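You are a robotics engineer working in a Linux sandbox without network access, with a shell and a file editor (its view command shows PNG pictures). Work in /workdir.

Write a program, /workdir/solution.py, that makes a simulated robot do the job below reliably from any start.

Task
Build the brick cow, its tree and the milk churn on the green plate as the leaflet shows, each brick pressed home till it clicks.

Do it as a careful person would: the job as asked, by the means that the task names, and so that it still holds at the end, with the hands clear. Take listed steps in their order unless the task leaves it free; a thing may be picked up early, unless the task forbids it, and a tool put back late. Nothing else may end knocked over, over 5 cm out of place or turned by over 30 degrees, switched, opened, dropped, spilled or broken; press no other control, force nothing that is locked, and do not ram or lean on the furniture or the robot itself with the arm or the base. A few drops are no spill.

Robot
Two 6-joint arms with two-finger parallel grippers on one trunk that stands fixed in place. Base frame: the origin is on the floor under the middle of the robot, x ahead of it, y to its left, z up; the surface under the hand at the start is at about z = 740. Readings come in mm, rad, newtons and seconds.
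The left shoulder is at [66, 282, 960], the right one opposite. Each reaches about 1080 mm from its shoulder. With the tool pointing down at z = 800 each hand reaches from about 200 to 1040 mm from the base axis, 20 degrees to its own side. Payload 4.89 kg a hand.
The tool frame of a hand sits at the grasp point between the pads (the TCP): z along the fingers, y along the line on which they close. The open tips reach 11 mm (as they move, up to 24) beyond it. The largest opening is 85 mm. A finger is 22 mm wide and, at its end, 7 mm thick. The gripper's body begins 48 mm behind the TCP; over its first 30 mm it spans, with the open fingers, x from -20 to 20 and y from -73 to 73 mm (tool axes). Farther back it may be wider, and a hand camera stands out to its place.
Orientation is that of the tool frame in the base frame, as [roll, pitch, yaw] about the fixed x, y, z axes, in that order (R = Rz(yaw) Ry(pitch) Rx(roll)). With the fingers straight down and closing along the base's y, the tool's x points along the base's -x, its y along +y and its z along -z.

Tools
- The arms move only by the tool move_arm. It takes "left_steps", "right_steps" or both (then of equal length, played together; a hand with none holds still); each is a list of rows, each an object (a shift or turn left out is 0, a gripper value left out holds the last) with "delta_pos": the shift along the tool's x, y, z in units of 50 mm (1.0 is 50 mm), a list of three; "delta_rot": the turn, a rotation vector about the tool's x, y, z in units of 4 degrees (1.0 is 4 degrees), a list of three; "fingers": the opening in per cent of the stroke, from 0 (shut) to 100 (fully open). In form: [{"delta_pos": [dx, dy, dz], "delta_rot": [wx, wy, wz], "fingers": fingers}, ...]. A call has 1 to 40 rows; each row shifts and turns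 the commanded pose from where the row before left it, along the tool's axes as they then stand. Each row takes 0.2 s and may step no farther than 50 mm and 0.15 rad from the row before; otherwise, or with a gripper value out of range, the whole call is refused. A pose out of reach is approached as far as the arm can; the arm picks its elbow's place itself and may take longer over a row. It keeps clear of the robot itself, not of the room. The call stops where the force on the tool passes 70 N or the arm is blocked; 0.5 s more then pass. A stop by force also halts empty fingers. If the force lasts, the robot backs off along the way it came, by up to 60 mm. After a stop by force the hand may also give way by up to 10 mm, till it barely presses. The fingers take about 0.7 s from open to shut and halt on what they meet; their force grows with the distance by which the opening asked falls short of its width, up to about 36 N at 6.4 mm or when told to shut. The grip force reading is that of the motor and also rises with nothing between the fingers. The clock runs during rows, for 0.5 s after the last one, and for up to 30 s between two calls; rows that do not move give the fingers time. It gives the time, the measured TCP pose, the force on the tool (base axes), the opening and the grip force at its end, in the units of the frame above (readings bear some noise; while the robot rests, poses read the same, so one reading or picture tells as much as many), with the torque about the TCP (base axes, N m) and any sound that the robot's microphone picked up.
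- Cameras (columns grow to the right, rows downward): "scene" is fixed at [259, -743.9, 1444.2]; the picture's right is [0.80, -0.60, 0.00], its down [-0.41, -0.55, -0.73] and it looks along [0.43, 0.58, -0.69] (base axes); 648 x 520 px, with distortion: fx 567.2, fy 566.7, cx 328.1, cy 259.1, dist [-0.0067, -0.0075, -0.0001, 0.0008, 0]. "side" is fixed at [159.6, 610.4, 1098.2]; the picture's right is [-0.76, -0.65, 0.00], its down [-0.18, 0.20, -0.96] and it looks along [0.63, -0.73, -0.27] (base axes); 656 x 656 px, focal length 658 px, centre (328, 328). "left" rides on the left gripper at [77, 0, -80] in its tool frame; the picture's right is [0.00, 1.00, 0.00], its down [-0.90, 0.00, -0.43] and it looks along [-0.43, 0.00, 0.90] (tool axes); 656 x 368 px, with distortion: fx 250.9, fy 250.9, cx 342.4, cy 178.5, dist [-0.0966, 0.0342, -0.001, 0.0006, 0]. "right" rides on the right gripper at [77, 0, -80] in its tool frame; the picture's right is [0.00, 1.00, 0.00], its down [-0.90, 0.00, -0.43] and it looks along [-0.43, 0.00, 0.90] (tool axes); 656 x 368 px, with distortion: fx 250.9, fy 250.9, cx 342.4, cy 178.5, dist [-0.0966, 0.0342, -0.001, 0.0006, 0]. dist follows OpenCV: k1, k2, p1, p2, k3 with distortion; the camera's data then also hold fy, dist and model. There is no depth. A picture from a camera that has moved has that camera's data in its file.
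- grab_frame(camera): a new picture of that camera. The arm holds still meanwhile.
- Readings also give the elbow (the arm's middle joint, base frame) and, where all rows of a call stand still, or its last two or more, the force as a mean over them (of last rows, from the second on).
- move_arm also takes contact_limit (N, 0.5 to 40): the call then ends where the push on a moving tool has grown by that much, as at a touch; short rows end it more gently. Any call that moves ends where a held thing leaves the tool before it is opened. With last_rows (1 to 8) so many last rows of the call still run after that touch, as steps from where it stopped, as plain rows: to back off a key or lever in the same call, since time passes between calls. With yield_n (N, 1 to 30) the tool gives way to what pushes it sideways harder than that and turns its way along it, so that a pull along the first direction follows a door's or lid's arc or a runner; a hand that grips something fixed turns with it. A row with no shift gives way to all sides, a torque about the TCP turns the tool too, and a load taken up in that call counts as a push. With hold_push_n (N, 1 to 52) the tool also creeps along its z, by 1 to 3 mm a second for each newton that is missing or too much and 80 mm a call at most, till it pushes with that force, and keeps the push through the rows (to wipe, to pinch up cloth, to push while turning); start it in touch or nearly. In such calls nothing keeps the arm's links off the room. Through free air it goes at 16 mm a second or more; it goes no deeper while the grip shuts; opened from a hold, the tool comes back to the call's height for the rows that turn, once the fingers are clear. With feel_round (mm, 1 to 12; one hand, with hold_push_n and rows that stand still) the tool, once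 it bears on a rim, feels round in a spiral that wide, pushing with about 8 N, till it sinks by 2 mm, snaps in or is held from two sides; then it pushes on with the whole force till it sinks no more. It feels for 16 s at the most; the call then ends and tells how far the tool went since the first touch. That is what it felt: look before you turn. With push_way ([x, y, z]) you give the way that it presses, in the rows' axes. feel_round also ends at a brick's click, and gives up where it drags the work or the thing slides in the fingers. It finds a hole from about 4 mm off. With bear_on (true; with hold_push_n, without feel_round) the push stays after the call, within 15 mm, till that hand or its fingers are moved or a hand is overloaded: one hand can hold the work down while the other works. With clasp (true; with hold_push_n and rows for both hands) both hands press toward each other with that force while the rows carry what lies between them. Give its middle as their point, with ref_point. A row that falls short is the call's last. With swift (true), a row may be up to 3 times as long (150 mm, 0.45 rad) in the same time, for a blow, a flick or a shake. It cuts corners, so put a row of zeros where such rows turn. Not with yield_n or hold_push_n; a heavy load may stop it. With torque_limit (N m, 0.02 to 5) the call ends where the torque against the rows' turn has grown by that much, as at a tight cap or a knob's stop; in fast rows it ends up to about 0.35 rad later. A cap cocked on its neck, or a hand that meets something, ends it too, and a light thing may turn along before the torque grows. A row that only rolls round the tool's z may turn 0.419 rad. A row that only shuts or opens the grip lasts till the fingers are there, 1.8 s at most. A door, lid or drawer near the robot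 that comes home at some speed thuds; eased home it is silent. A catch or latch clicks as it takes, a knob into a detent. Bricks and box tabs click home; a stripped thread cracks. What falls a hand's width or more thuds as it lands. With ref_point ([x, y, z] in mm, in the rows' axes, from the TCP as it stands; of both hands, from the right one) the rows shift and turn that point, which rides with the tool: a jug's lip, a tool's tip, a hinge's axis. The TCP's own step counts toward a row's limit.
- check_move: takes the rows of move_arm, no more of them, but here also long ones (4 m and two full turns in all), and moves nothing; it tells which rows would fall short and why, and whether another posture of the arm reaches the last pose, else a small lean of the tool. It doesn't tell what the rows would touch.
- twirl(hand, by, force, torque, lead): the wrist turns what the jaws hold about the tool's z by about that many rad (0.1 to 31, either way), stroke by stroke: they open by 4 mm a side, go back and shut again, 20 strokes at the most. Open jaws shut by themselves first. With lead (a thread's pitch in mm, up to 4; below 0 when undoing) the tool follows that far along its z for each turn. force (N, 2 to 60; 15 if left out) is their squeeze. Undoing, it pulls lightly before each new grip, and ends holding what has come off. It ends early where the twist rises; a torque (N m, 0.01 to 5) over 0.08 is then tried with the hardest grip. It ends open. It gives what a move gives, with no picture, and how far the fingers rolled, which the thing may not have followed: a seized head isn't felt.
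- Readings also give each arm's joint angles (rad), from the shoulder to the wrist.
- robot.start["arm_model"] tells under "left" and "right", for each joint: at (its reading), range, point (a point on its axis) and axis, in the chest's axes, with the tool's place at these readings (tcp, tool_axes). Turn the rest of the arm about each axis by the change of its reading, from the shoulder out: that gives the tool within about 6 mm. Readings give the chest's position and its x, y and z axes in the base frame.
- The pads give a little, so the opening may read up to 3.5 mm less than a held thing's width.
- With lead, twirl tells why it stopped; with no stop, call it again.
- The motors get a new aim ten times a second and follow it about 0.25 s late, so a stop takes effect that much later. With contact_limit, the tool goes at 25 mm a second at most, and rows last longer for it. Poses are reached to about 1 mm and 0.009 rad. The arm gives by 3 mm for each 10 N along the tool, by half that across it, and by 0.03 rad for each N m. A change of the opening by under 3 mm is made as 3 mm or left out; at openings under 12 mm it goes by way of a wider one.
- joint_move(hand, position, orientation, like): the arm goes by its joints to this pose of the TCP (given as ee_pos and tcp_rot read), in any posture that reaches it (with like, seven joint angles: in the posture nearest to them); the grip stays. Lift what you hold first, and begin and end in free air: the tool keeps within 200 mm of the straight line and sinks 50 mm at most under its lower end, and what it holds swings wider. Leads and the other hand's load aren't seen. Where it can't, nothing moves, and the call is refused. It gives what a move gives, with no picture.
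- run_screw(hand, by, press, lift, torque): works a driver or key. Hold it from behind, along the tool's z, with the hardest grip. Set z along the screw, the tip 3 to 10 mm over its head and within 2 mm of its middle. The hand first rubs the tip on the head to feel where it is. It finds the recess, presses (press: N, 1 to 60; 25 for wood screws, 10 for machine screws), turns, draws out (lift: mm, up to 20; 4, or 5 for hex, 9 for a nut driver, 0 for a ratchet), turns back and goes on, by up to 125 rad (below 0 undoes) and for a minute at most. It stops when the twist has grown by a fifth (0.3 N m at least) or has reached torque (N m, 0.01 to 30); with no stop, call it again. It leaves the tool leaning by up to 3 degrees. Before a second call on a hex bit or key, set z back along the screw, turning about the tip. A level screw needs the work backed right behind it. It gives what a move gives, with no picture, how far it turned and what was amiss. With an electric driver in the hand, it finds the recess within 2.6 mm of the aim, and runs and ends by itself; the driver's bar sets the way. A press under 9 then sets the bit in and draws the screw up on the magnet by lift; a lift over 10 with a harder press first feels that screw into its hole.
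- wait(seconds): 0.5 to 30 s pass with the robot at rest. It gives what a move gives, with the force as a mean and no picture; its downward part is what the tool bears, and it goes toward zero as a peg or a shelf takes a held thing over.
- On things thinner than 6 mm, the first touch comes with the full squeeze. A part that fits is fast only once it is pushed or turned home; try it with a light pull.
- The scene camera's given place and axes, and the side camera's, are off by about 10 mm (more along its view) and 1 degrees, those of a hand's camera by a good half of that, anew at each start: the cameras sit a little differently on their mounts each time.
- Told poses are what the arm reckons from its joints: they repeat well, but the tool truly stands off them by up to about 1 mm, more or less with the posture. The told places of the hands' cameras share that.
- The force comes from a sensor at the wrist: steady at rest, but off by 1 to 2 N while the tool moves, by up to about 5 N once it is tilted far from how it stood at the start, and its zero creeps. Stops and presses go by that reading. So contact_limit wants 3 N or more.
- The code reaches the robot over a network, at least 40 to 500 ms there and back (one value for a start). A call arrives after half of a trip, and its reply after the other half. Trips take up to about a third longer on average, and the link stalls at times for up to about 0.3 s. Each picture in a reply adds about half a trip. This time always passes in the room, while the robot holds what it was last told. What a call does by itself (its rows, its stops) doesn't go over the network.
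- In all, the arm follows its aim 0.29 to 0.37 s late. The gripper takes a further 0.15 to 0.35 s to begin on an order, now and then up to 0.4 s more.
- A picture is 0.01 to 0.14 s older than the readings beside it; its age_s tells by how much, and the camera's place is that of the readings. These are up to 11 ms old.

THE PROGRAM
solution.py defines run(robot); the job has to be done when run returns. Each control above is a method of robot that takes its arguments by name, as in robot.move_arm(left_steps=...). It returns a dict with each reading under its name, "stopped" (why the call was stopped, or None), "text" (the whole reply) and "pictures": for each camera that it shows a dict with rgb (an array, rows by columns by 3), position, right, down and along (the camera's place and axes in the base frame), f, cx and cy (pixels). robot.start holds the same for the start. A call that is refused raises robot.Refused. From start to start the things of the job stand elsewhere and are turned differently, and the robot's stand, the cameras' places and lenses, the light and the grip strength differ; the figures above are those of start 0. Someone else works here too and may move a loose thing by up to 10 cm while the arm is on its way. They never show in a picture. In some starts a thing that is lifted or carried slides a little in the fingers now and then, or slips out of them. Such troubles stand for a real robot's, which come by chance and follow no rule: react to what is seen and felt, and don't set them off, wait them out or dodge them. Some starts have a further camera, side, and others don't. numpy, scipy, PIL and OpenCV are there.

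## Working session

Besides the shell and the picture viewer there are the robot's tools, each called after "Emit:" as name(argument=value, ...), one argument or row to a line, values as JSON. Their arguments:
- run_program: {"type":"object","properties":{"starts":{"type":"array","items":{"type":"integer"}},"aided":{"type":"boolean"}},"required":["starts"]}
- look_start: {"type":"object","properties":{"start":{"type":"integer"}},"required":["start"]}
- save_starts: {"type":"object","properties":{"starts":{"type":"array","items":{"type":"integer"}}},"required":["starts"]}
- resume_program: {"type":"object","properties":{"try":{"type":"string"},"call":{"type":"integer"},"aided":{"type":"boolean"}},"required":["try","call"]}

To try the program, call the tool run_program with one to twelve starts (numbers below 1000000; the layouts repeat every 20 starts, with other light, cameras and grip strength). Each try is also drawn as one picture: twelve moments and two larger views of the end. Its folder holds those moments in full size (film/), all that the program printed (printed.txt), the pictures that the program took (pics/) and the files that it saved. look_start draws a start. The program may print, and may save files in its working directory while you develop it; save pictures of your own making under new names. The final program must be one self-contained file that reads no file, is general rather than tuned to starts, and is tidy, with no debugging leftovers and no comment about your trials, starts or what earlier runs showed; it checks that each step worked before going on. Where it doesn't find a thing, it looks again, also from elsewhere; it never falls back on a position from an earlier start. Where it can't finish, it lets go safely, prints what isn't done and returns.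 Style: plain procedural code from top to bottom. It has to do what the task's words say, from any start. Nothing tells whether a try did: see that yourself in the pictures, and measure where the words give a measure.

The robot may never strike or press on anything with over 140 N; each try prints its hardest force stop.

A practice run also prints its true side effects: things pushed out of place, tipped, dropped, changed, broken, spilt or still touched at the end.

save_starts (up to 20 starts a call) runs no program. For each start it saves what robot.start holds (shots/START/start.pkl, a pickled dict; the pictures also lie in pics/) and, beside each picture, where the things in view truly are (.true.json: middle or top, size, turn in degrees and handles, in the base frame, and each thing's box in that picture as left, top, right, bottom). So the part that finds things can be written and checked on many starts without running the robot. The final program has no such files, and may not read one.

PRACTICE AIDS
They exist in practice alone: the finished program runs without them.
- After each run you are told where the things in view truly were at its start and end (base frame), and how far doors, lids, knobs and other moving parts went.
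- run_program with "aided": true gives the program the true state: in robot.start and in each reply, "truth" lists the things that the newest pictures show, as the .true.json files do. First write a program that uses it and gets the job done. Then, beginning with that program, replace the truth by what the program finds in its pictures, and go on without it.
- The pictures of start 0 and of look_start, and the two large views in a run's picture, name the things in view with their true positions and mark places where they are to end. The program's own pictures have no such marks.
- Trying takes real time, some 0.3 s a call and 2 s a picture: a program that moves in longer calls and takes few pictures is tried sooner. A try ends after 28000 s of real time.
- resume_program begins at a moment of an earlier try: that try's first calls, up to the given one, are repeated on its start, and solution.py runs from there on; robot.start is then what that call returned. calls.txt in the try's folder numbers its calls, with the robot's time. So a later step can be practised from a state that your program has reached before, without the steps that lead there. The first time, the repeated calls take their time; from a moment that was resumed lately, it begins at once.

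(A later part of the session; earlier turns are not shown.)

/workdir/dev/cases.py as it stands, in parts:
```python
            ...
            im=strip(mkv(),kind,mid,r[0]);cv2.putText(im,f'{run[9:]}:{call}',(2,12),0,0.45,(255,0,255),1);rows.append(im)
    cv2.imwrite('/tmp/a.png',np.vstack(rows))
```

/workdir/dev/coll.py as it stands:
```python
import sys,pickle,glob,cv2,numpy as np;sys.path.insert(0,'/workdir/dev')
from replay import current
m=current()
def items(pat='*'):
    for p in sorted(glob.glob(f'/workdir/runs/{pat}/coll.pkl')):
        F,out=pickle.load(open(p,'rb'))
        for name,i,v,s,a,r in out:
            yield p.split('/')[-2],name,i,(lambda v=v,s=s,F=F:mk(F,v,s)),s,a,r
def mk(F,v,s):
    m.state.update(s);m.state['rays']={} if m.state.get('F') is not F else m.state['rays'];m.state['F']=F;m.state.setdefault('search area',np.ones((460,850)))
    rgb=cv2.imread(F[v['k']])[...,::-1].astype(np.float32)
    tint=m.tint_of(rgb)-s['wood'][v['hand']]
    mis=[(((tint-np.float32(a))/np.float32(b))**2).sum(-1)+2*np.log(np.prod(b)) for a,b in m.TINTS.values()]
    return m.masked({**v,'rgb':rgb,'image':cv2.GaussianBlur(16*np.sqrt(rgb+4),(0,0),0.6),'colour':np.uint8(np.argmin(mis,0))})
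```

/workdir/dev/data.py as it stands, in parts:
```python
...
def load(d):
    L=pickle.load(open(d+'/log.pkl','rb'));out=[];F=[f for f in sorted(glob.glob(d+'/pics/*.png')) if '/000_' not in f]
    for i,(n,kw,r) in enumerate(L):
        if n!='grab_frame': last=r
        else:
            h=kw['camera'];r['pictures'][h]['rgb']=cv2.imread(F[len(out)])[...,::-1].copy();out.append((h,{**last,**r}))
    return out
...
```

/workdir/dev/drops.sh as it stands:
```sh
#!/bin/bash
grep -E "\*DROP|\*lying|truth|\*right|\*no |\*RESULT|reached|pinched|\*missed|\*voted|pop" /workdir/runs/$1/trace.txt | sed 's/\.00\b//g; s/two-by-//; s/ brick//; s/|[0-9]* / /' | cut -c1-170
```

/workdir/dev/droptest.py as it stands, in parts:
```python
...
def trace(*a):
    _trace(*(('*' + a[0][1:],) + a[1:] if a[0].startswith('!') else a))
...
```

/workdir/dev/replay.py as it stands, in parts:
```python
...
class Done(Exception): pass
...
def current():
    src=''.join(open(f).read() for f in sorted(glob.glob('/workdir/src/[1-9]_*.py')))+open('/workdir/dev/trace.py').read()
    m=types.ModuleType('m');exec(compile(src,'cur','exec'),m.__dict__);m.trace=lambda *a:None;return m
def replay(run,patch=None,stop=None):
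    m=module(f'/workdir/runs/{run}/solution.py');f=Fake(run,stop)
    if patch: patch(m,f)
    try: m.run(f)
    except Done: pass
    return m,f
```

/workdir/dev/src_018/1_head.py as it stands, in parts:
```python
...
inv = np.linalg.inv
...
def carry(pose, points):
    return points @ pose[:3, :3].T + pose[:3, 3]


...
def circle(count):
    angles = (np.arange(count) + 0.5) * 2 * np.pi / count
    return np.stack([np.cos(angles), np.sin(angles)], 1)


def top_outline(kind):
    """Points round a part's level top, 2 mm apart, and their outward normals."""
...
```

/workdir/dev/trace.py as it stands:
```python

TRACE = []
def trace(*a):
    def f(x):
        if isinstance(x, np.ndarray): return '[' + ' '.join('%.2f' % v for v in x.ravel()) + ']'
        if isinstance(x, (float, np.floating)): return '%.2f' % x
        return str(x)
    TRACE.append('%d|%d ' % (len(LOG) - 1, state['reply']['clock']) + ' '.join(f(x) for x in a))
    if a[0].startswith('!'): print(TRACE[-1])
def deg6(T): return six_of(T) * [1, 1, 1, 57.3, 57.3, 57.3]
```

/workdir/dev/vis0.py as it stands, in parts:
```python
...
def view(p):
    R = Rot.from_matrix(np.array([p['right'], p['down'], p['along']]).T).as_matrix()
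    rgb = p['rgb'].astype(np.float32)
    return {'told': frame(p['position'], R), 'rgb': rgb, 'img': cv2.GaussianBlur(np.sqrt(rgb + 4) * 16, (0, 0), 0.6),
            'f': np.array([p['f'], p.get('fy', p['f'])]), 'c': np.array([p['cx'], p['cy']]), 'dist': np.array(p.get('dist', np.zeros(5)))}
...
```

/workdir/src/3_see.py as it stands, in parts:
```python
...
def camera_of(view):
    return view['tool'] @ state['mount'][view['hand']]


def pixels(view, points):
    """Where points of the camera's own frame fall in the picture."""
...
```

View /tmp/crop.png

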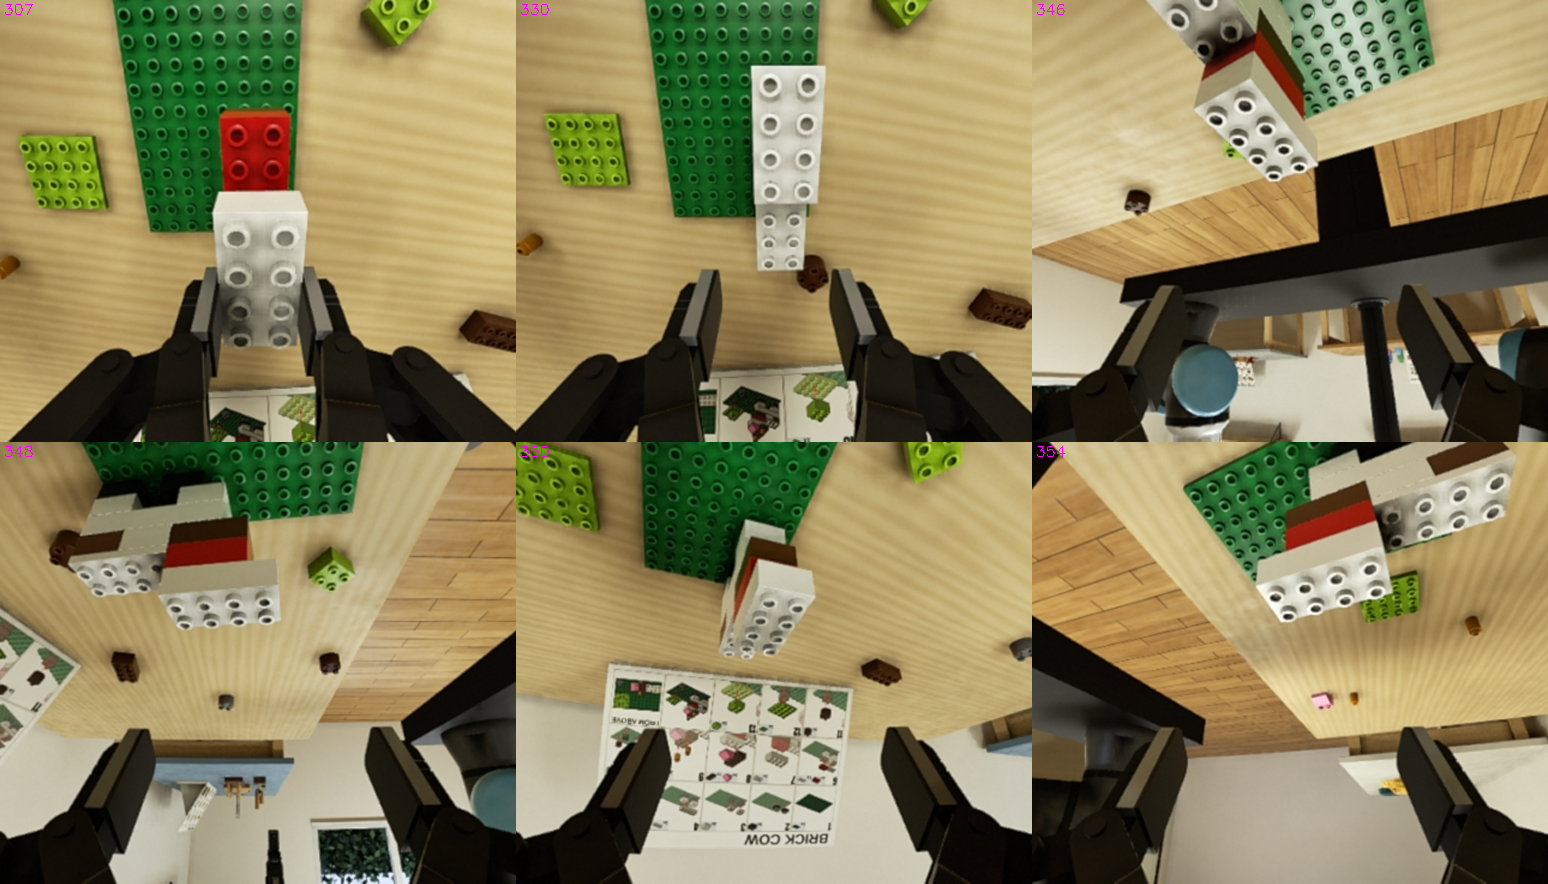

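```bash
cd /workdir && python3 - <<'E'
import pickle,numpy as np
L=pickle.load(open('runs/019_start14/log.pkl','rb'))
for i in (307,312,313,314,315,316,319,321,330,346,348):
    t=L[i][2].get('truth')
    if not t: print(i,'none');continue
    t=t.get('things',t) if isinstance(t,dict) else t
    print(i,'; '.join('%s %s y%s t%s'%(x['name'].replace('two-by-','')[:11],[int(c) for c in x['centre']],x['yaw'],x['tilt']) for x in t if abs(x['centre'][0]-560)<90 and abs(x['centre'][1]+80)<45))
print(L[313][2].keys())
print({k:L[313][2][k] for k in L[313][2] if k.startswith('right') or k=='heard'})
E
```

```text
307 green base  [545, -101, 745] y-174.0 t0; black two b [574, -66, 758] y96.0 t0; black two b [621, -62, 758] y6.0 t0; white two b [590, -65, 816] y-174.0 t0; white two b [621, -62, 777] y96.0 t0; white six b [590, -65, 797] y6.0 t0; brown two b [621, -62, 816] y-174.0 t0; white two b [558, -68, 777] y6.0 t0; brown three [550, -69, 816] y-174.0 t0; white four  [606, -63, 829] y6.0 t0; red three b [550, -69, 835] y-174.0 t0; white four  [582, -64, 884] y-174.0 t1
312 green base  [545, -102, 745] y-174.0 t0; black two b [574, -67, 758] y96.0 t0; black two b [622, -62, 758] y6.0 t0; white two b [590, -65, 816] y-174.0 t0; white two b [622, -62, 777] y96.0 t0; white six b [590, -65, 797] y6.0 t0; brown two b [622, -62, 816] y-174.0 t0; white two b [558, -68, 777] y6.0 t0; brown three [550, -69, 816] y-174.0 t0; white four  [606, -63, 829] y6.0 t0; red three b [550, -69, 835] y-174.0 t0; white four  [542, -70, 858] y-174.0 t1
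313 green base  [545, -102, 745] y-174.0 t0; black two b [574, -67, 758] y96.0 t0; black two b [622, -62, 758] y6.0 t0; white two b [590, -65, 816] y-174.0 t0; white two b [622, -62, 777] y96.0 t0; white six b [590, -65, 797] y6.0 t0; brown two b [622, -62, 816] y-174.0 t0; white two b [558, -68, 777] y6.0 t0; brown three [550, -69, 816] y-174.0 t0; white four  [606, -63, 829] y6.0 t0; red three b [550, -69, 835] y-174.0 t1; white four  [542, -70, 857] y-174.0 t1
314 green base  [545, -102, 745] y-174.0 t0; black two b [574, -67, 758] y96.0 t0; black two b [622, -62, 758] y6.0 t0; white two b [590, -65, 816] y-174.0 t0; white two b [622, -62, 777] y96.0 t0; white six b [590, -65, 797] y6.0 t0; brown two b [622, -62, 816] y-174.0 t0; white two b [558, -68, 777] y6.0 t0; brown three [550, -69, 816] y-174.0 t0; white four  [606, -63, 829] y6.0 t0; red three b [550, -69, 835] y-174.0 t1; white four  [542, -70, 857] y-174.0 t1
315 green base  [545, -102, 745] y-174.0 t0; black two b [574, -67, 758] y96.0 t0; black two b [622, -62, 758] y6.0 t0; white two b [590, -65, 816] y-174.0 t0; white two b [622, -62, 777] y96.0 t0; white six b [590, -65, 797] y6.0 t0; brown two b [622, -62, 816] y-174.0 t0; white two b [558, -68, 777] y6.0 t0; brown three [550, -69, 816] y-174.0 t0; white four  [606, -63, 829] y6.0 t0; red three b [550, -69, 835] y-174.0 t1; white four  [542, -70, 857] y-174.0 t1
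316 green base  [545, -102, 745] y-174.0 t0; black two b [574, -67, 758] y96.0 t0; black two b [622, -62, 758] y6.0 t0; white two b [590, -65, 816] y-174.0 t0; white two b [622, -62, 777] y96.0 t0; white six b [590, -65, 797] y6.0 t0; brown two b [622, -62, 816] y-174.0 t0; white two b [558, -68, 777] y6.0 t0; brown three [550, -69, 816] y-174.0 t0; white four  [606, -63, 829] y6.0 t0; red three b [550, -69, 835] y-174.0 t1; white four  [542, -70, 857] y-174.0 t1
319 green base  [546, -102, 745] y-174.0 t0; black two b [575, -67, 758] y96.0 t0; black two b [623, -62, 758] y6.0 t0; white two b [591, -65, 816] y-174.0 t0; white two b [623, -62, 777] y96.0 t0; white six b [591, -65, 796] y6.0 t0; brown two b [623, -62, 816] y-174.0 t0; white two b [559, -68, 777] y6.0 t0; brown three [551, -69, 816] y-174.0 t0; white four  [607, -64, 829] y6.0 t0; red three b [551, -69, 835] y-174.0 t0; white four  [543, -70, 854] y-174.0 t0
321 green base  [546, -103, 751] y-174.0 t0; black two b [575, -68, 763] y96.0 t0; black two b [622, -63, 763] y6.0 t0; white two b [591, -66, 821] y-174.0 t0; white two b [622, -63, 782] y96.0 t0; white six b [591, -66, 802] y6.0 t0; brown two b [622, -63, 821] y-174.0 t0; white two b [559, -70, 783] y6.0 t0; brown three [551, -70, 821] y-174.0 t0; white four  [606, -65, 834] y6.0 t0; red three b [551, -70, 840] y-174.0 t0; white four  [543, -71, 859] y-174.0 t0
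330 green base  [554, -98, 745] y-175.0 t0; black two b [583, -63, 758] y95.0 t1; black two b [631, -58, 758] y5.0 t1; white two b [599, -60, 816] y-174.0 t2; white two b [631, -58, 778] y95.0 t1; white six b [599, -60, 797] y5.0 t2; brown two b [631, -56, 816] y-175.0 t2; white two b [567, -64, 778] y5.0 t2; brown three [559, -63, 816] y-175.0 t2; white four  [615, -58, 829] y6.0 t2; red three b [559, -63, 835] y-174.0 t2; white four  [551, -63, 855] y-175.0 t2
346 green base  [554, -98, 745] y-175.0 t0; black two b [583, -63, 758] y95.0 t1; black two b [631, -58, 758] y5.0 t1; white two b [599, -60, 816] y-174.0 t2; white two b [631, -58, 778] y95.0 t1; white six b [599, -60, 797] y5.0 t2; brown two b [631, -56, 816] y-175.0 t2; white two b [567, -64, 778] y5.0 t2; brown three [559, -63, 816] y-175.0 t2; white four  [615, -58, 829] y6.0 t2; red three b [559, -63, 835] y-174.0 t2; white four  [551, -63, 855] y-175.0 t2
348 green base  [554, -98, 745] y-175.0 t0; black two b [583, -63, 758] y95.0 t1; black two b [631, -58, 758] y5.0 t1; white two b [599, -60, 816] y-174.0 t2; white two b [631, -58, 778] y95.0 t1; white six b [599, -60, 797] y5.0 t2; brown two b [631, -56, 816] y-175.0 t2; white two b [567, -64, 778] y5.0 t2; brown three [559, -63, 816] y-175.0 t2; white four  [615, -58, 829] y6.0 t2; red three b [559, -63, 835] y-174.0 t2; white four  [551, -63, 855] y-175.0 t2
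dict_keys(['stopped', 'clock', 'left_ee_pos', 'left_tcp_rot', 'left_wrist_force', 'left_torque', 'left_gripper_width', 'left_gripper_force', 'left_joint angles', 'left_elbow', 'right_ee_pos', 'right_tcp_rot', 'right_wrist_force', 'right_torque', 'right_gripper_width', 'right_gripper_force', 'right_joint angles', 'right_elbow', "right joints allow a turn about the tool's z of", 'chest position', 'chest axes', 'heard', 'truth', 'pictures'])
{'right_ee_pos': [550.4, -68.6, 874.5], 'right_tcp_rot': [-3.136, -0.005, -3.039], 'right_wrist_force': [-1.7, -1.2, 13.1], 'right_torque': [-0.05, 0.16, -0.03], 'right_gripper_width': 31.7, 'right_gripper_force': 44.9, 'right_joint angles': [0.398, 0.421, 0.0, 1.78, 2.194, 1.574, 0.297], 'right_elbow': [217.3, -346.1, 1348.1], "right joints allow a turn about the tool's z of": [2.618, -3.316], 'heard': 'pop'}
```

```bash
cd /workdir && sed -n '1,60p' runs/019_start14/trace.txt | sed 's/\.00\b//g' | cut -c1-170; python3 - <<'E'
import pickle,numpy as np
L=pickle.load(open('/workdir/runs/019_start14/log.pkl','rb'))
last=None
for i in range(80,168):
    t=L[i][2].get('truth')
    if not t: continue
    t=t.get('things',t) if isinstance(t,dict) else t
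    s='; '.join('%s %s y%s t%s'%(x['name'][:5],[int(c) for c in x['centre']],x['yaw'],x['tilt']) for x in t if x['name'][:5] in('green','black'))
    if s!=last and i<122: print(i,s)
    last=s
E
```

```text
66|74 calibrated left [-0.75 1.94 -7.85 0.17 0.36 0.19] plate [544.92 -100.16 740.08 -0.12 -0.13 6.10] worst [0.12 0.12 0.11 0.14 0.11 0.21 0.13]
81|99 calibrated right [-1.68 -4.47 -2.06 0.08 0.08 0.45] plate [544.89 -100.31 739.18 -0.14 -0.08 6.17] worst [0.12 0.09 0.11 0.09 0.11 0.08 0.09]
81|99 stock 20 20 of 20 []
81|99 PLAN 0 black 2x2 right direct 0.38 at [513 75] grasp [0 0 0] tilt 0
83|124 sight black 2x2 scan 0.69 fit 0.96 moved [0.36 0.14 -0.53 -0.32]
87|130 gripped 31.70 45.30 off [-0.11 0.31 -0.14 -0.03 -0.14 0.32] seen [0.24 0.35 0.08] 0.80 free [1.77 -1.63 -0.13]
90|135 held dx -0.30 [-0.26 0.03] 0.83 free [-0.07 0.04 -0.08]
90|135 plate [0.07 -0.17 -0.22 0.04 -0.02 -0.01] scan 0.34 0.34 fit 1
90|135 rim 0
90|135 seat [-0.02 -0.01 -0.01] 0.99
93|139 hover [-0.30 -0.19 7.08 0.01 -0.04 0.06] 0.37 0
94|140  press 6 h 3.34 F 5.80 side [0.92 1.13] xy [0.04 -0.21]
95|141  press 8 h 3.14 F 9.60 side [1.97 1.63] xy [-0.06 -0.20]
96|143  press 10 h 0.84 F 9.40 side [2.25 1.40] xy [-0.15 -0.10]
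97|144 reply click None
97|144  press 12 h 0.34 F 12.70 side [3.30 1.80] xy [-0.36 -0.18]
100|148 PLAN 1 black 2x2 left direct 0.82 at [670 229] grasp [0 0 0] tilt 0
103|155 sight black 2x2 scan 0.70 fit 0.89 moved [0.81 0.35 -0.10 -2.41]
107|160 gripped 31.70 44.50 off [0.51 -0.07 -0.16 -0.08 -0.20 0.31] seen [0.66 0.15 -0.07] 0.76 free [2.46 -1.88 -1.26]
110|166 held dx -0.24 [-0 -0.07] 0.83 free [1.37 -0.86 -1.36]
110|166 plate [-16.21 0.08 0.99 0.04 0.01 -0.15] scan 0.42 0.46 fit 0.97
110|166 rim 0
110|166 seat [-0 0.03 0.03] 1
113|170 hover [0.45 -0.28 6.67 -0.01 0.09 -0.14] 0.56 0
115|173 hover [0.32 0.03 6.87 -0.01 0.03 0.08] 0.33 0
116|174  press 6 h 2.94 F 4.50 side [1.27 -0.32] xy [-0.23 0.26]
117|175  press 8 h 2.64 F 8.80 side [2.51 -1.84] xy [-0.23 0.26]
118|176  press 10 h 2.34 F 11.30 side [2.87 -2.17] xy [-0.35 0.07]
119|177 reply click None
119|177  press 12 h 0.04 F 10.40 side [2.26 -2.31] xy [-0.51 0.38]
122|182 PLAN 2 white 2x2 left direct 0.40 at [519 372] grasp [0 0 0] tilt 0
125|186 sight white 2x2 scan 0.90 fit 0.88 moved [0.23 0.51 0.16 -0.28]
129|192 gripped 31.70 44.60 off [0.40 -0.08 0.17 -0.01 0.06 0.19] seen [0.36 0.09 -0.16] 1 free [1 -0.49 -0.96]
132|199 held dx 0.01 [0.12 -0.06] 0.95 free [0.68 -0.25 -0.49]
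132|199 plate [16.29 -0.47 -0.15 0.01 0.04 -0.10] scan 0.13 0.18 fit 0.90
132|199 rim 0
132|199 seat [-0.03 0.03 -0] 0.90
135|203 hover [-0.37 -0.26 7.19 -0.19 0.03 -0.15] 0.49 0
137|205 hover [-0.09 0.50 6.49 0.15 -0.20 0.02] 0.52 0
139|208 hover [-0.44 -0.34 7.29 -0.13 0.15 0.19] 0.59 0
141|210 hover [-0.08 0.26 6.99 -0.08 0.15 0.19] 0.31 0
142|211  press 6 h 3.60 F 5.20 side [0.83 -0.57] xy [0.23 -0]
143|212  press 8 h 3.10 F 8.40 side [1.40 -0.91] xy [-0.55 0.18]
144|214  press 10 h 2.70 F 11.90 side [2.62 -1.63] xy [-0.55 0.18]
145|215 reply click None
145|215  press 12 h 0.40 F 10.90 side [2.40 -1.81] xy [-0.60 0.58]
148|219 PLAN 3 white 2x2 left direct 0.43 at [482 429] grasp [0 0 -90.01] tilt 0
150|222 sight white 2x2 scan 0.84 fit 0.90 moved [0.32 0.28 0.04 -3.36]
154|228 gripped 31.70 44.90 off [0.40 -0.20 -0.11 -0.05 -0.07 0.25] seen [0.22 0.13 -0.12] 0.99 free [0.01 0.43 -0.42]
157|236 held dx 0.02 [0.04 -0] 0.91 free [1.62 -1.24 -1.21]
157|236 plate [-0.47 0.50 -0.20 -0 -0 0.02] scan 0.48 0.48 fit 0.92
157|236 rim 0
157|236 seat [0.03 0.06 0.01] 0.73
160|240 hover [-0.24 0.67 6.68 -0.12 0.09 -0.05] 0.72 0
162|242 hover [-0.06 -0.10 7.28 -0.01 0.15 0.06] 0.13 0
163|244  press 6 h 3.14 F 3.70 side [0.92 -0.78] xy [-0.32 0.09]
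164|245  press 8 h 1.04 F 3.80 side [1.10 -0.90] xy [-0.12 0.06]
165|246 reply click None
165|246  press 10 h 0.34 F 5.80 side [1.50 -0.94] xy [-0.02 0.05]
168|250 PLAN 4 white 2x6 left direct 0.07 at [678 81] grasp [0 0 0] tilt 0
80 green [545, -100, 745] y-174.0 t0; black [671, 230, 752] y113.0 t0; black [513, 75, 752] y76.0 t0
86 green [545, -100, 745] y-174.0 t0; black [671, 230, 752] y113.0 t0; black [513, 76, 752] y77.0 t0
88 green [545, -100, 745] y-174.0 t0; black [671, 230, 752] y113.0 t0; black [513, 75, 783] y76.0 t0
89 green [545, -100, 745] y-174.0 t0; black [671, 230, 752] y113.0 t0; black [661, -56, 789] y7.0 t0
91 green [545, -100, 745] y-174.0 t0; black [671, 230, 752] y113.0 t0; black [622, -60, 789] y7.0 t0
92 green [545, -100, 745] y-174.0 t0; black [671, 230, 752] y113.0 t0; black [621, -60, 768] y7.0 t0
93 green [545, -100, 745] y-174.0 t0; black [671, 230, 752] y113.0 t0; black [621, -60, 765] y6.0 t0
94 green [545, -101, 745] y-174.0 t0; black [671, 230, 752] y113.0 t0; black [621, -60, 761] y6.0 t0
95 green [545, -100, 745] y-174.0 t0; black [671, 230, 752] y113.0 t0; black [621, -60, 761] y6.0 t0
96 green [545, -100, 745] y-174.0 t0; black [671, 230, 752] y113.0 t0; black [621, -60, 759] y6.0 t0
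97 green [545, -100, 745] y-174.0 t0; black [671, 230, 752] y113.0 t0; black [621, -60, 758] y6.0 t0
108 green [545, -100, 745] y-174.0 t0; black [670, 230, 784] y112.0 t0; black [621, -60, 758] y6.0 t0
109 green [545, -100, 745] y-174.0 t0; black [598, -63, 787] y96.0 t0; black [621, -60, 758] y6.0 t0
111 green [545, -100, 745] y-174.0 t0; black [574, -65, 787] y97.0 t0; black [621, -60, 758] y6.0 t0
112 green [545, -100, 745] y-174.0 t0; black [574, -65, 769] y97.0 t0; black [621, -60, 758] y6.0 t0
113 green [545, -100, 745] y-174.0 t0; black [574, -65, 765] y96.0 t0; black [621, -60, 758] y6.0 t0
114 green [545, -100, 745] y-174.0 t0; black [574, -65, 769] y97.0 t0; black [621, -60, 758] y6.0 t0
115 green [545, -100, 745] y-174.0 t0; black [574, -65, 765] y96.0 t0; black [621, -60, 758] y6.0 t0
116 green [546, -100, 745] y-174.0 t0; black [574, -65, 761] y96.0 t0; black [622, -60, 758] y6.0 t0
119 green [546, -100, 745] y-174.0 t0; black [574, -65, 758] y96.0 t0; black [622, -60, 758] y6.0 t0
120 green [545, -100, 745] y-174.0 t0; black [573, -65, 758] y96.0 t0; black [621, -60, 758] y6.0 t0
```

```bash
cd /workdir && cat > /tmp/v.py <<'E'
import sys;sys.path.insert(0,'/workdir/dev')
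from replay import *
ims=[]
PAL=np.array([[180,200,220],[255,255,255],[0,0,0],[30,60,120],[0,0,255],[200,130,255],[0,220,255],[60,230,160],[40,130,20],[128,128,128]],np.uint8)
def patch(m,f):
    ra=m.rim_agrees
    def w(view,plate):
        if f.i in(110,132):
            im=cv2.imread(f.F[f.k-1]);im2=PAL[view['colour']];im2[view['seen']<.5]//=2
            pts=m.carry(m.inv(m.camera_of(view))@plate,np.c_[m.top_outline(m.PLATE)[0],np.full(len(m.top_outline(m.PLATE)[0]),6.4)])
            for q in m.pixels(view,pts): cv2.circle(im,tuple(int(x) for x in q),1,(0,0,255),-1)
            ims.append(np.hstack([im,im2]))
        if f.i>=132: raise Done()
        return ra(view,plate)
    m.rim_agrees=w
replay('019_start14',patch)
cv2.imwrite('/tmp/a.png',np.vstack(ims))
E
python3 /tmp/v.py; grep -h " plate \[" runs/01[679]*/trace.txt | grep -v calibrated | awk '{gsub(/[\[\]]/,"");if ($3*$3+$4*$4>9) print}' | head -20;  grep -h " plate \[" runs/01[679]*/trace.txt | grep -vc calibrated
```

```text
533|953 !search lime 4x4 plate 811.00 -192.00
652|1062 *voted lime 4x4 plate 628.42 -84.65 799.82 3.66
664|1083 *lying lime 4x4 plate 604.42 -80.65 831.82 8.27 misfit 10.04 centre 607.94 -84.36 851.47 up 0.01 -0.00 1.00 x 0.90 0.43 -0.01
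717|1181 *DROP 5 brown 2x4 plate 573.47 -112.21 906.20
110|166 plate -16.21 0.08 0.99 0.04 0.01 -0.15 scan 0.42 0.46 fit 0.97
132|199 plate 16.29 -0.47 -0.15 0.01 0.04 -0.10 scan 0.13 0.18 fit 0.90
642|923 *DROP 4 brown round plate 505.44 -209.34 924.72
713|1027 *voted lime 4x4 plate 580.00 -466.00 743.81 3.98
725|1047 *lying lime 4x4 plate 584.00 -446.00 743.81 9.60 misfit 13.54 centre 578.15 -455.17 756.12 up -0.36 0.16 0.92 x 0.86 -0.34 0.39
351|488 *voted lime 4x4 plate 537.31 -138.06 743.60 4.57
363|510 *lying lime 4x4 plate 537.31 -138.06 755.60 9.16 misfit 15.82 centre 511.14 -149.36 753.74 up -0.23 0.00 0.97 x 0.94 -0.24 0.22
601|1133 *DROP 4 grey round plate 643.85 -58.31 924.05
532
```

View /tmp/a.png

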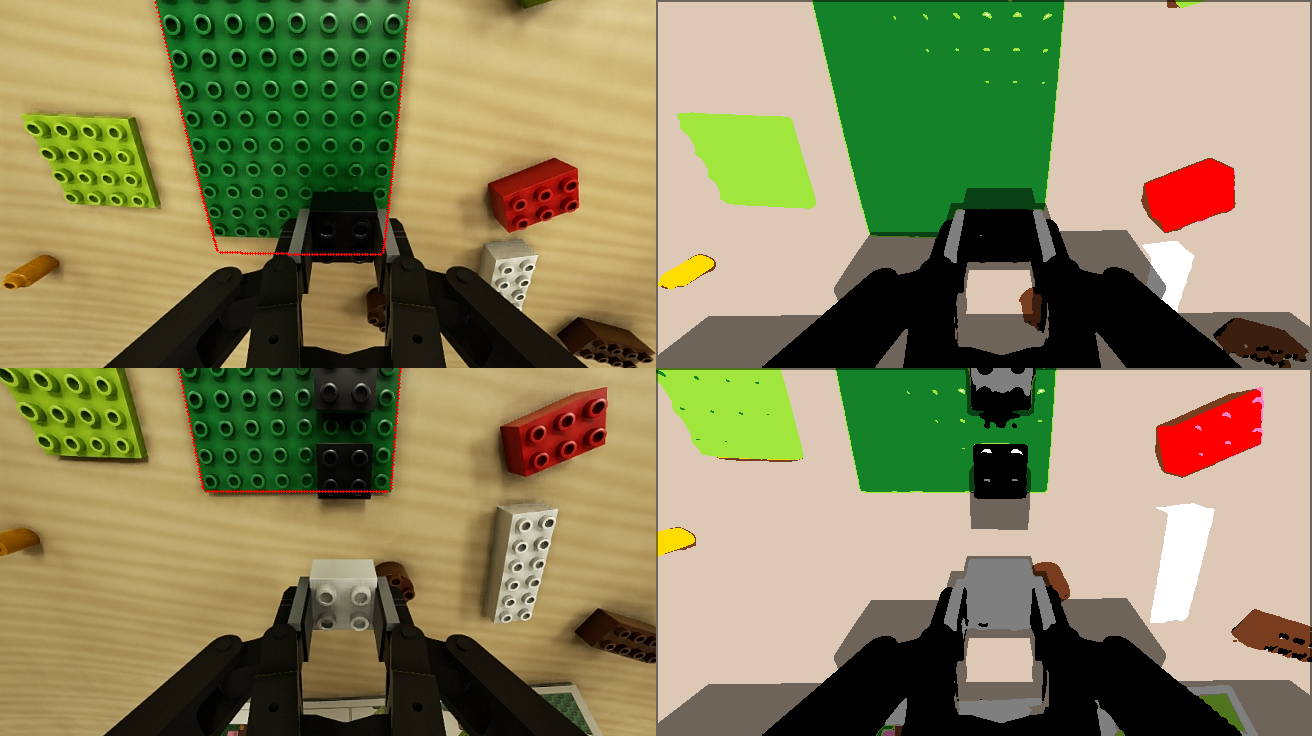

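```bash
cd /workdir && for d in runs/016* runs/017*; do python3 - $d <<'E'
import sys,pickle,re
d=sys.argv[1];L=pickle.load(open(d+'/log.pkl','rb'));T=open(d+'/trace.txt').read()
h=' '.join(str(l[2].get('heard')) for l in L)
print(d[5:],'click',h.count('click'),'pop',h.count('pop'),'noclick',re.findall(r'[!*]no click[^\n]*',T),'lost',T.count('plate found'))
E
done; grep -h "no click" runs/018*/trace.txt runs/019*/trace.txt
```

```text
016_start10 click 20 pop 0 noclick ['!no click white 2x4 plate'] lost 0
016_start11 click 20 pop 1 noclick ['!no click brown 2x3', '!no click pink slope', '!no click yellow round', '!no click yellow round'] lost 0
016_start2 click 20 pop 0 noclick [] lost 0
016_start3 click 20 pop 0 noclick [] lost 0
016_start4 click 20 pop 0 noclick ['!no click lime 4x4 plate', '!no click from above lime 4x4 plate', '!no click lime 4x4 plate', '!no click from above lime 4x4 plate'] lost 0
016_start5 click 13 pop 0 noclick [] lost 0
016_start6 click 20 pop 0 noclick [] lost 0
016_start7 click 20 pop 0 noclick [] lost 0
016_start8 click 20 pop 0 noclick [] lost 0
016_start9 click 20 pop 0 noclick ['!no click yellow round'] lost 0
017_start12 click 20 pop 0 noclick ['!no click lime 4x4 plate', '!no click from above lime 4x4 plate'] lost 0
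017_start13 click 20 pop 0 noclick [] lost 0
017_start14 click 20 pop 0 noclick ['!no click brown 2x4'] lost 0
017_start15 click 20 pop 0 noclick [] lost 0
017_start16 click 20 pop 0 noclick ['!no click yellow round'] lost 0
017_start17 click 20 pop 0 noclick [] lost 0
017_start18 click 20 pop 0 noclick [] lost 0
017_start19 click 20 pop 0 noclick ['!no click yellow round'] lost 0
017_start21 click 20 pop 0 noclick [] lost 0
017_start26 click 20 pop 0 noclick ['!no click lime 4x4 plate'] lost 0
017_start31 click 6 pop 0 noclick [] lost 0
017_start36 click 20 pop 0 noclick ['!no click white 2x2'] lost 0
321|473 *no click white 2x4
328|482 *no click from above white 2x4
```

```bash
cd /workdir && for r in 016_start4 017_start12 017_start26; do echo == $r; awk '/PLAN 18/{p=1} /PLAN 19/{p=0} p' runs/$r/trace.txt | grep -vE "rim|plate \[" | sed 's/\.00\b//g; s/|[0-9]* / /; s/lime 4x4 plate//' | cut -c1-135 | awk '/press/{n++; if(n%3!=1) next} !/press/{n=0} {print}'; done
```

```text
== 016_start4
475 PLAN 18  right direct 0.01 at [439 -201] grasp [0 0 0] tilt 0
478 sight  scan 0.83 fit 1 moved [0.08 0.31 -0.34 0.48]
482 gripped 63.60 22.40 off [-0.22 0.13 0.05 0.06 0.02 0.14] seen [0.29 -0.04 -0.02] 1 free [0.28 0.03 -0.09]
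485 held dx -0.05 [-0.02 -0.02] 0.93 free [0.16 0.11 -0.08]
485 seat [-0.19 -0.21 0.04] 0.82
488 hover [0.43 0.08 7.51 0.19 0.25 0.14] 0.46 0
490 hover [0.45 0.48 6.62 0.19 0.25 0.25] 0.71 0
492 hover [-0.04 -0.24 7.02 -0.22 -0.16 0.25] 0.28 0
493  press 6 h 3.51 F 7.90 xy [0.24 -0.07 0.11 -0.08 -0.13]
496  press 12 h 2.71 F 21 xy [-0.17 0.21 0.22 -0.25 -0.13]
497 !no click 
503  press 6 h 3.77 F 7.20 xy [-0.23 0.23 0.10 -0.12 -0.03]
506  press 12 h 3.67 F 22.10 xy [-0.54 0.51 0.10 -0.12 -0.03]
510 !no click from above 
510 PLAN 18  right direct 0.02 at [522.79 -88.78] grasp [0 0 0] tilt 0
513 sight  scan 0.84 fit 0.95 moved [-0.23 -0.82 -0.63 0.52]
517 gripped 63.60 22.70 off [-0.34 0.26 -0.20 -0.22 -0.10 -0.24] seen [-0.06 -0.03 0.25] 0.90 free [-0.11 0.04 0.11]
520 held dx 0.03 [-0 -0.02] 0.89 free [0.01 -0.07 0.05]
520 seat [-0.16 -0.27 0.01] 0.71
523 hover [0.20 -0.07 7.15 -0.13 0.06 -0.08] 0.22 0
524  press 6 h 3.67 F 7.40 xy [-0.30 -0.11 -0.11 0.03 0.04]
527  press 12 h 3.17 F 19.80 xy [-0.51 0.08 0.01 -0.14 0.04]
528 !no click 
534  press 6 h 3.95 F 7.90 xy [-0.01 0.27 0 0.05 0.01]
537  press 12 h 3.85 F 22.20 xy [-0.31 0.46 -0.06 0.05 -0.05]
540 !no click from above 
540 PLAN 18  right direct 0.02 at [522.99 -88.78] grasp [0 0 0] tilt 0
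543 sight  scan 0.86 fit 0.93 moved [-0.74 -0.52 -0.44 -0.02]
547 gripped 63.60 22.40 off [-0.14 -0.13 0.39 0.16 -0.13 -0.01] seen [0.14 -0.03 0.35] 0.86 free [0.11 0.02 -0]
550 held dx 0 [0.02 0.04] 0.86 free [0.17 -0.05 0.04]
550 seat [-0.12 -0.20 0.03] 0.86
553 hover [0.07 0.07 6.79 -0.05 -0.01 0] 0.10 0
554  press 6 h 2.79 F 4.80 xy [-0.02 -0.05 0.02 -0 -0]
557 reply click None
557  press 12 h -0.01 F 12.60 xy [-0.13 0.24 0.02 -0 -0.12]
== 017_start12
466 PLAN 18  left direct 0.05 at [549 -208] grasp [0 0 -90.01] tilt 0
469 sight  scan 0.78 fit 0.98 moved [0.80 -0.12 0.75 -1.17]
473 gripped 63.60 36.40 off [0.22 -0.33 -0.39 -0.01 -0.06 -0.10] seen [-0.12 0.02 0.06] 0.99 free [-0.31 0.29 -0.18]
476 held dx 0.03 [-0.01 -0.04] 0.94 free [-0.31 0.30 -0.22]
476 seat [-0.15 0.15 0.01] 0.82
479 hover [-0.28 -0.03 7.29 -0.29 0.25 0.17] 0.31 0
480  press 6 h 3.44 F 5.70 side [0.41 0.88] xy [-0.40 0.16]
483  press 12 h 3.34 F 16.80 side [1.43 3.24] xy [-0.51 -0.04]
487 !no click 
491  press 6 h 3.79 F 5.90 side [0.71 0.98] xy [0.24 -0.04]
494  press 12 h 3.59 F 18.70 side [3.04 4.43] xy [0.04 -0.24]
498 !no click from above 
498 PLAN 18  left direct 0.04 at [656.94 -14.17] grasp [0 0 -90.01] tilt 0
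501 sight  scan 0.87 fit 0.90 moved [-0.28 0.60 -0.65 0.06]
505 gripped 63.60 37.30 off [-0.17 -0.44 0.25 0.02 0.06 -0.05] seen [0.08 0.06 0.14] 0.92 free [0 0.12 -0.09]
508 held dx -0.01 [-0 -0] 0.95 free [-0.02 0.11 -0.01]
508 seat [-0.16 0.01 0.04] 0.85
511 hover [0.20 -0.17 7.24 -0.08 -0.23 0.16] 0.30 0
512  press 6 h 2.52 F 4.40 side [0.51 0.68] xy [-0.06 -0.14]
515 reply click None
515  press 12 h -0.58 F 9.60 side [1.33 2.46] xy [-0.06 -0.33]
== 017_start26
496 PLAN 18  right direct 0.03 at [749 -334] grasp [0 0 0] tilt 0
499 sight  scan 0.84 fit 0.96 moved [0.08 -0.16 0.34 0.76]
503 gripped 63.60 24.30 off [0.98 -0.18 0.05 0.12 -0.09 0.15] seen [0.51 0.05 -0.07] 0.99 free [0.33 0.24 -0.05]
506 held dx -0.02 [-0.01 -0.02] 0.95 free [0.30 0.23 -0.09]
506 seat [-0.31 -0.33 0.04] 0.82
509 hover [0.41 0.42 7.42 0.22 0.18 0.06] 0.60 0
511 hover [-0 -0.55 7.01 -0.30 -0.10 0.12] 0.57 0
513 hover [-0.20 -0.07 7.22 0.22 0.18 0.12] 0.23 0
514  press 6 h 3.61 F 6 side [-0.39 0.80] xy [0.13 -0.12]
517  press 12 h 2.91 F 19.40 side [-2.25 4.30] xy [0.12 -0.42]
520 !no click 
524  press 6 h 3.88 F 7.40 side [-0.68 1.60] xy [0.10 -0.20]
526 reply click None
526  press 10 h -0.02 F 8.30 side [-0.20 0.29] xy [0.19 -0.39]
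```

```bash
cd /workdir && dev/drops.sh 019_start1 | tail -22 | cut -c1-150 | awk 'NR<8 || /RESULT/'; echo; dev/drops.sh 019_start5 | awk '/DROP 2/{p=1} p' | cut -c1-150 | head -8; echo;  dev/drops.sh 019_start6 | awk '/DROP 4/{p=1} p' | cut -c1-170 | grep -v voted | head -24;
```

```text
407 *RESULT brown 2x2 cow missing [] calls 59
416 *DROP 4 yellow round cow [844.71 -221.81 860.69]
430 *voted yellow round [852.75 -203.97 743.61] 0.21
481 *voted yellow round [844 -194 759.61] 4.02
494 truth yellow round [842.0, -192.0, 761.0] yaw -144 tilt 157 time 0.87
494 *lying yellow round [844 -194 759.61] 3.27 misfit 3.56 centre [842.45 -191.38 761.80] up [0.38 -0 -0.93] x [0.59 0.77 0.24]
494 *righting right width 21.83 approach [0 -0.71 -0.71] release [0 0.50 -0.87] up [0.38 0.89 -0.24] at [836.37 -105.98 751.91]
609 *RESULT yellow round cow missing ['yellow round'] calls 191

472 *DROP 2 yellow round plate [855.43 -95.64 901.98]
486 *voted yellow round [861.85 -92.49 743.40] 1.12
537 *voted yellow round [861.85 -88.49 751.40] 1.51
550 truth yellow round [858.0, -96.0, 762.0] yaw 169 tilt 0 time 0.79
550 *lying yellow round [857.85 -96.49 759.40] 1.46 misfit 0.57 centre [857.84 -96.81 762.57] up [-0.01 -0.07 1] x [0.80 0.60 0.05]
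601 *voted yellow round [861.85 -92.49 755.40] 1.41
614 truth yellow round [858.0, -96.0, 762.0] yaw 169 tilt 0 time 0.51
614 *lying yellow round [857.85 -96.49 759.40] 2.44 misfit 1.29 centre [857.87 -96.27 762.53] up [0 -0.04 1] x [0.99 -0.12 -0.01]

611 *DROP 4 white 2x4 plate part [456.89 -267.29 851.45]
633 *missed right [-5.12 -9.52 3.60 -0.50 0 -0.73] [410.44 -282.15 829.08] [-1.10 0.20 0.80]
634 *missed right [-5.12 -9.62 3.60 -0.50 0 -0.73] [410.44 -282.15 829.08] [-1.20 0.10 0.50]
635 *missed right [-15.97 -10.51 11.02 -1.15 0 -1.68] [418.32 -269.68 829.08] [-1.50 -0.40 0.50]
636 *missed right [-15.97 -10.51 11.02 -1.15 0 -1.68] [418.32 -269.68 829.08] [-1.50 0 0.50]
637 *missed right [-21.03 1.04 14.48 1.75 -0 2.56] [432.92 -271.79 829.08] [-1.40 -0.10 0.50]
638 *missed right [-21.03 1.04 14.48 1.75 -0 2.56] [432.92 -271.79 829.08] [-1.20 -0.10 0.50]
638 truth white four building plate [424.0, -278.0, 745.0] yaw -101 tilt 180 time 0.58
638 *lying white 2x4 plate [428 -266 743.60] 6.79 misfit 2.66 centre [424.72 -277.21 745.63] up [-0.06 -0.02 -1] x [0.20 0.98 -0.03]
638 *righting right width 31.80 approach [-0.05 0.01 -1] release [-0 -0 -1] up [-0.01 -0.03 -1] at [580.04 -389.81 751.47]
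639 *missed right [-15.68 -6.69 18.27 -0.81 -0.26 -2.57] [427.44 -277.76 846.88] [-1 -0.10 0.20]
640 *missed right [-15.68 -6.69 18.27 -0.81 -0.26 -2.57] [427.44 -277.76 846.88] [-1.30 -0.20 0.50]
660 *missed right [-3.24 -7.62 2.80 -0.43 -0 -0.63] [418.47 -262.86 829.08] [-1 -0.30 0.60]
661 *missed right [-3.38 -7.73 2.77 -0.43 -0 -0.63] [418.47 -262.86 829.08] [-1.10 -0.30 0.50]
662 *missed right [-13.66 -11.65 9.80 -1.08 -0 -1.57] [425.68 -250 829.08] [-0.80 -0.10 0.50]
663 *missed right [-13.70 -11.56 9.83 -1.08 -0 -1.57] [425.68 -250 829.08] [-1.20 0 1]
664 *missed right [-20.85 -1.80 14.72 -1.73 -0 -2.52] [440.37 -251.33 829.08] [-1 -0.20 0.80]
665 *missed right [-20.80 -1.72 14.69 -1.73 -0 -2.52] [440.37 -251.33 829.08] [-1.40 -0.10 0.70]
665 truth white four building plate [424.0, -278.0, 745.0] yaw -101 tilt 180 time 0.54
665 *lying white 2x4 plate [432 -262 743.60] 6.68 misfit 2.33 centre [424.59 -277.08 745.87] up [0.01 -0.03 -1] x [0.18 0.98 -0.03]
665 *righting right width 31.80 approach [-0.12 -0.70 -0.71] release [0.13 0.70 -0.71] up [0.18 0.98 -0.03] at [562.53 -416.35 771.65]
668 reached [-0.01 0.02 -0.16 -0.02 -0.07 0.10]
669 pinched 31.60
801 truth brown four [655.0, -344.0, 752.0] yaw -45 tilt 0 time 0.33
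```

```bash
cd /workdir && python3 dev/cases.py 019_start1:494 019_start5:550 019_start5:614 019_start6:638 019_start6:665 ; sed -n '/^494/,$p' runs/019_start1/trace.txt | cut -c1-150 | sed -n 3,14p;  sed -n '/^669/,$p' runs/019_start6/trace.txt | cut -c1-150 | head -14; python3 - <<'E'
import pickle,numpy as np,sys
sys.path.insert(0,'/workdir/dev')
L=pickle.load(open('/workdir/runs/019_start6/log.pkl','rb'))
for i in (633,635,637,639): print(i,L[i][2]['stopped'],L[i][2]['right_ee_pos'],L[i][2]['right_tcp_rot'],L[i][2]['right_joint angles'])
E
```

```text
494|735 *righting right width 21.83 approach [0.00 -0.71 -0.71] release [0.00 0.50 -0.87] up [0.38 0.89 -0.24] at [836.37 -105.98 751.91]
495|744 *missed right [6.58 12.20 11.45 -0.57 -0.34 0.84] [841.60 -148.95 854.85] [0.70 -0.30 -1.10]
496|746 *missed right [6.50 22.30 11.24 -0.43 -0.27 0.59] [841.60 -148.95 854.85] [0.40 -0.60 -1.00]
509|759 stock 8 15 of 17 ['white 2x6', 'yellow round']
509|759 *voted white 2x6 [692.00 230.00 743.61] 0.98
509|759 *voted yellow round [840.75 -191.97 763.61] 2.84
521|779 truth yellow round brick [842.0, -192.0, 761.0] yaw -144.00 tilt 157 time 0.86
521|779 *lying yellow round [840.75 -191.97 763.61] 4.35 misfit 2.13 centre [842.31 -191.79 761.83] up [0.40 0.02 -0.92] x [0.92 -0.08 0.39]
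521|779 *no righting plan
533|808 stock 7 15 of 17 ['white 2x6', 'yellow round']
533|808 *voted white 2x6 [688.00 186.00 743.61] 0.97
533|808 *voted yellow round [844.75 -191.97 759.61] 0.98
669|1021 pinched 31.60
672|1030 reply None stopped in row 13 (right hand): the force on the tool changed by as much as
672|1030 set down [-1.59 -0.49 -1.46 -0.06 0.02 -0.08] [-0.70 0.80 1.50]
687|1048 stock 7 12 of 13 ['white 2x4 plate']
687|1048 *voted white 2x4 plate [948.00 -850.00 767.60] 0.51
738|1100 stock 12 12 of 13 ['white 2x4 plate']
738|1100 *voted white 2x4 plate [1080.00 -338.00 767.60] 0.86
790|1161 stock 12 12 of 13 ['white 2x4 plate']
790|1161 *voted white 2x4 plate [1080.00 -346.00 767.60] 1.32
801|1194 truth brown two-by-four brick [655.0, -344.0, 752.0] yaw -45.00 tilt 0 time 0.33
801|1194 *lying white 2x4 plate [1112.00 -386.00 743.60] -0.02 misfit inf
801|1194 *RESULT white 2x4 plate part missing ['white 2x4 plate'] calls 188
633 None [416.8, -291.6, 829.0] [3.141, 0.597, -2.248] [-0.433, 0.035, 0.0, 2.786, 2.985, 0.993, -1.278]
635 None [416.9, -291.7, 829.0] [3.141, 0.597, -2.248] [-0.433, 0.035, 0.0, 2.786, 2.983, 0.993, -1.279]
637 None [416.9, -291.7, 829.0] [3.141, 0.597, -2.248] [-0.433, 0.035, 0.0, 2.786, 2.983, 0.993, -1.279]
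639 None [416.8, -291.6, 829.0] [3.141, 0.597, -2.248] [-0.433, 0.035, 0.0, 2.786, 2.983, 0.993, -1.279]
```

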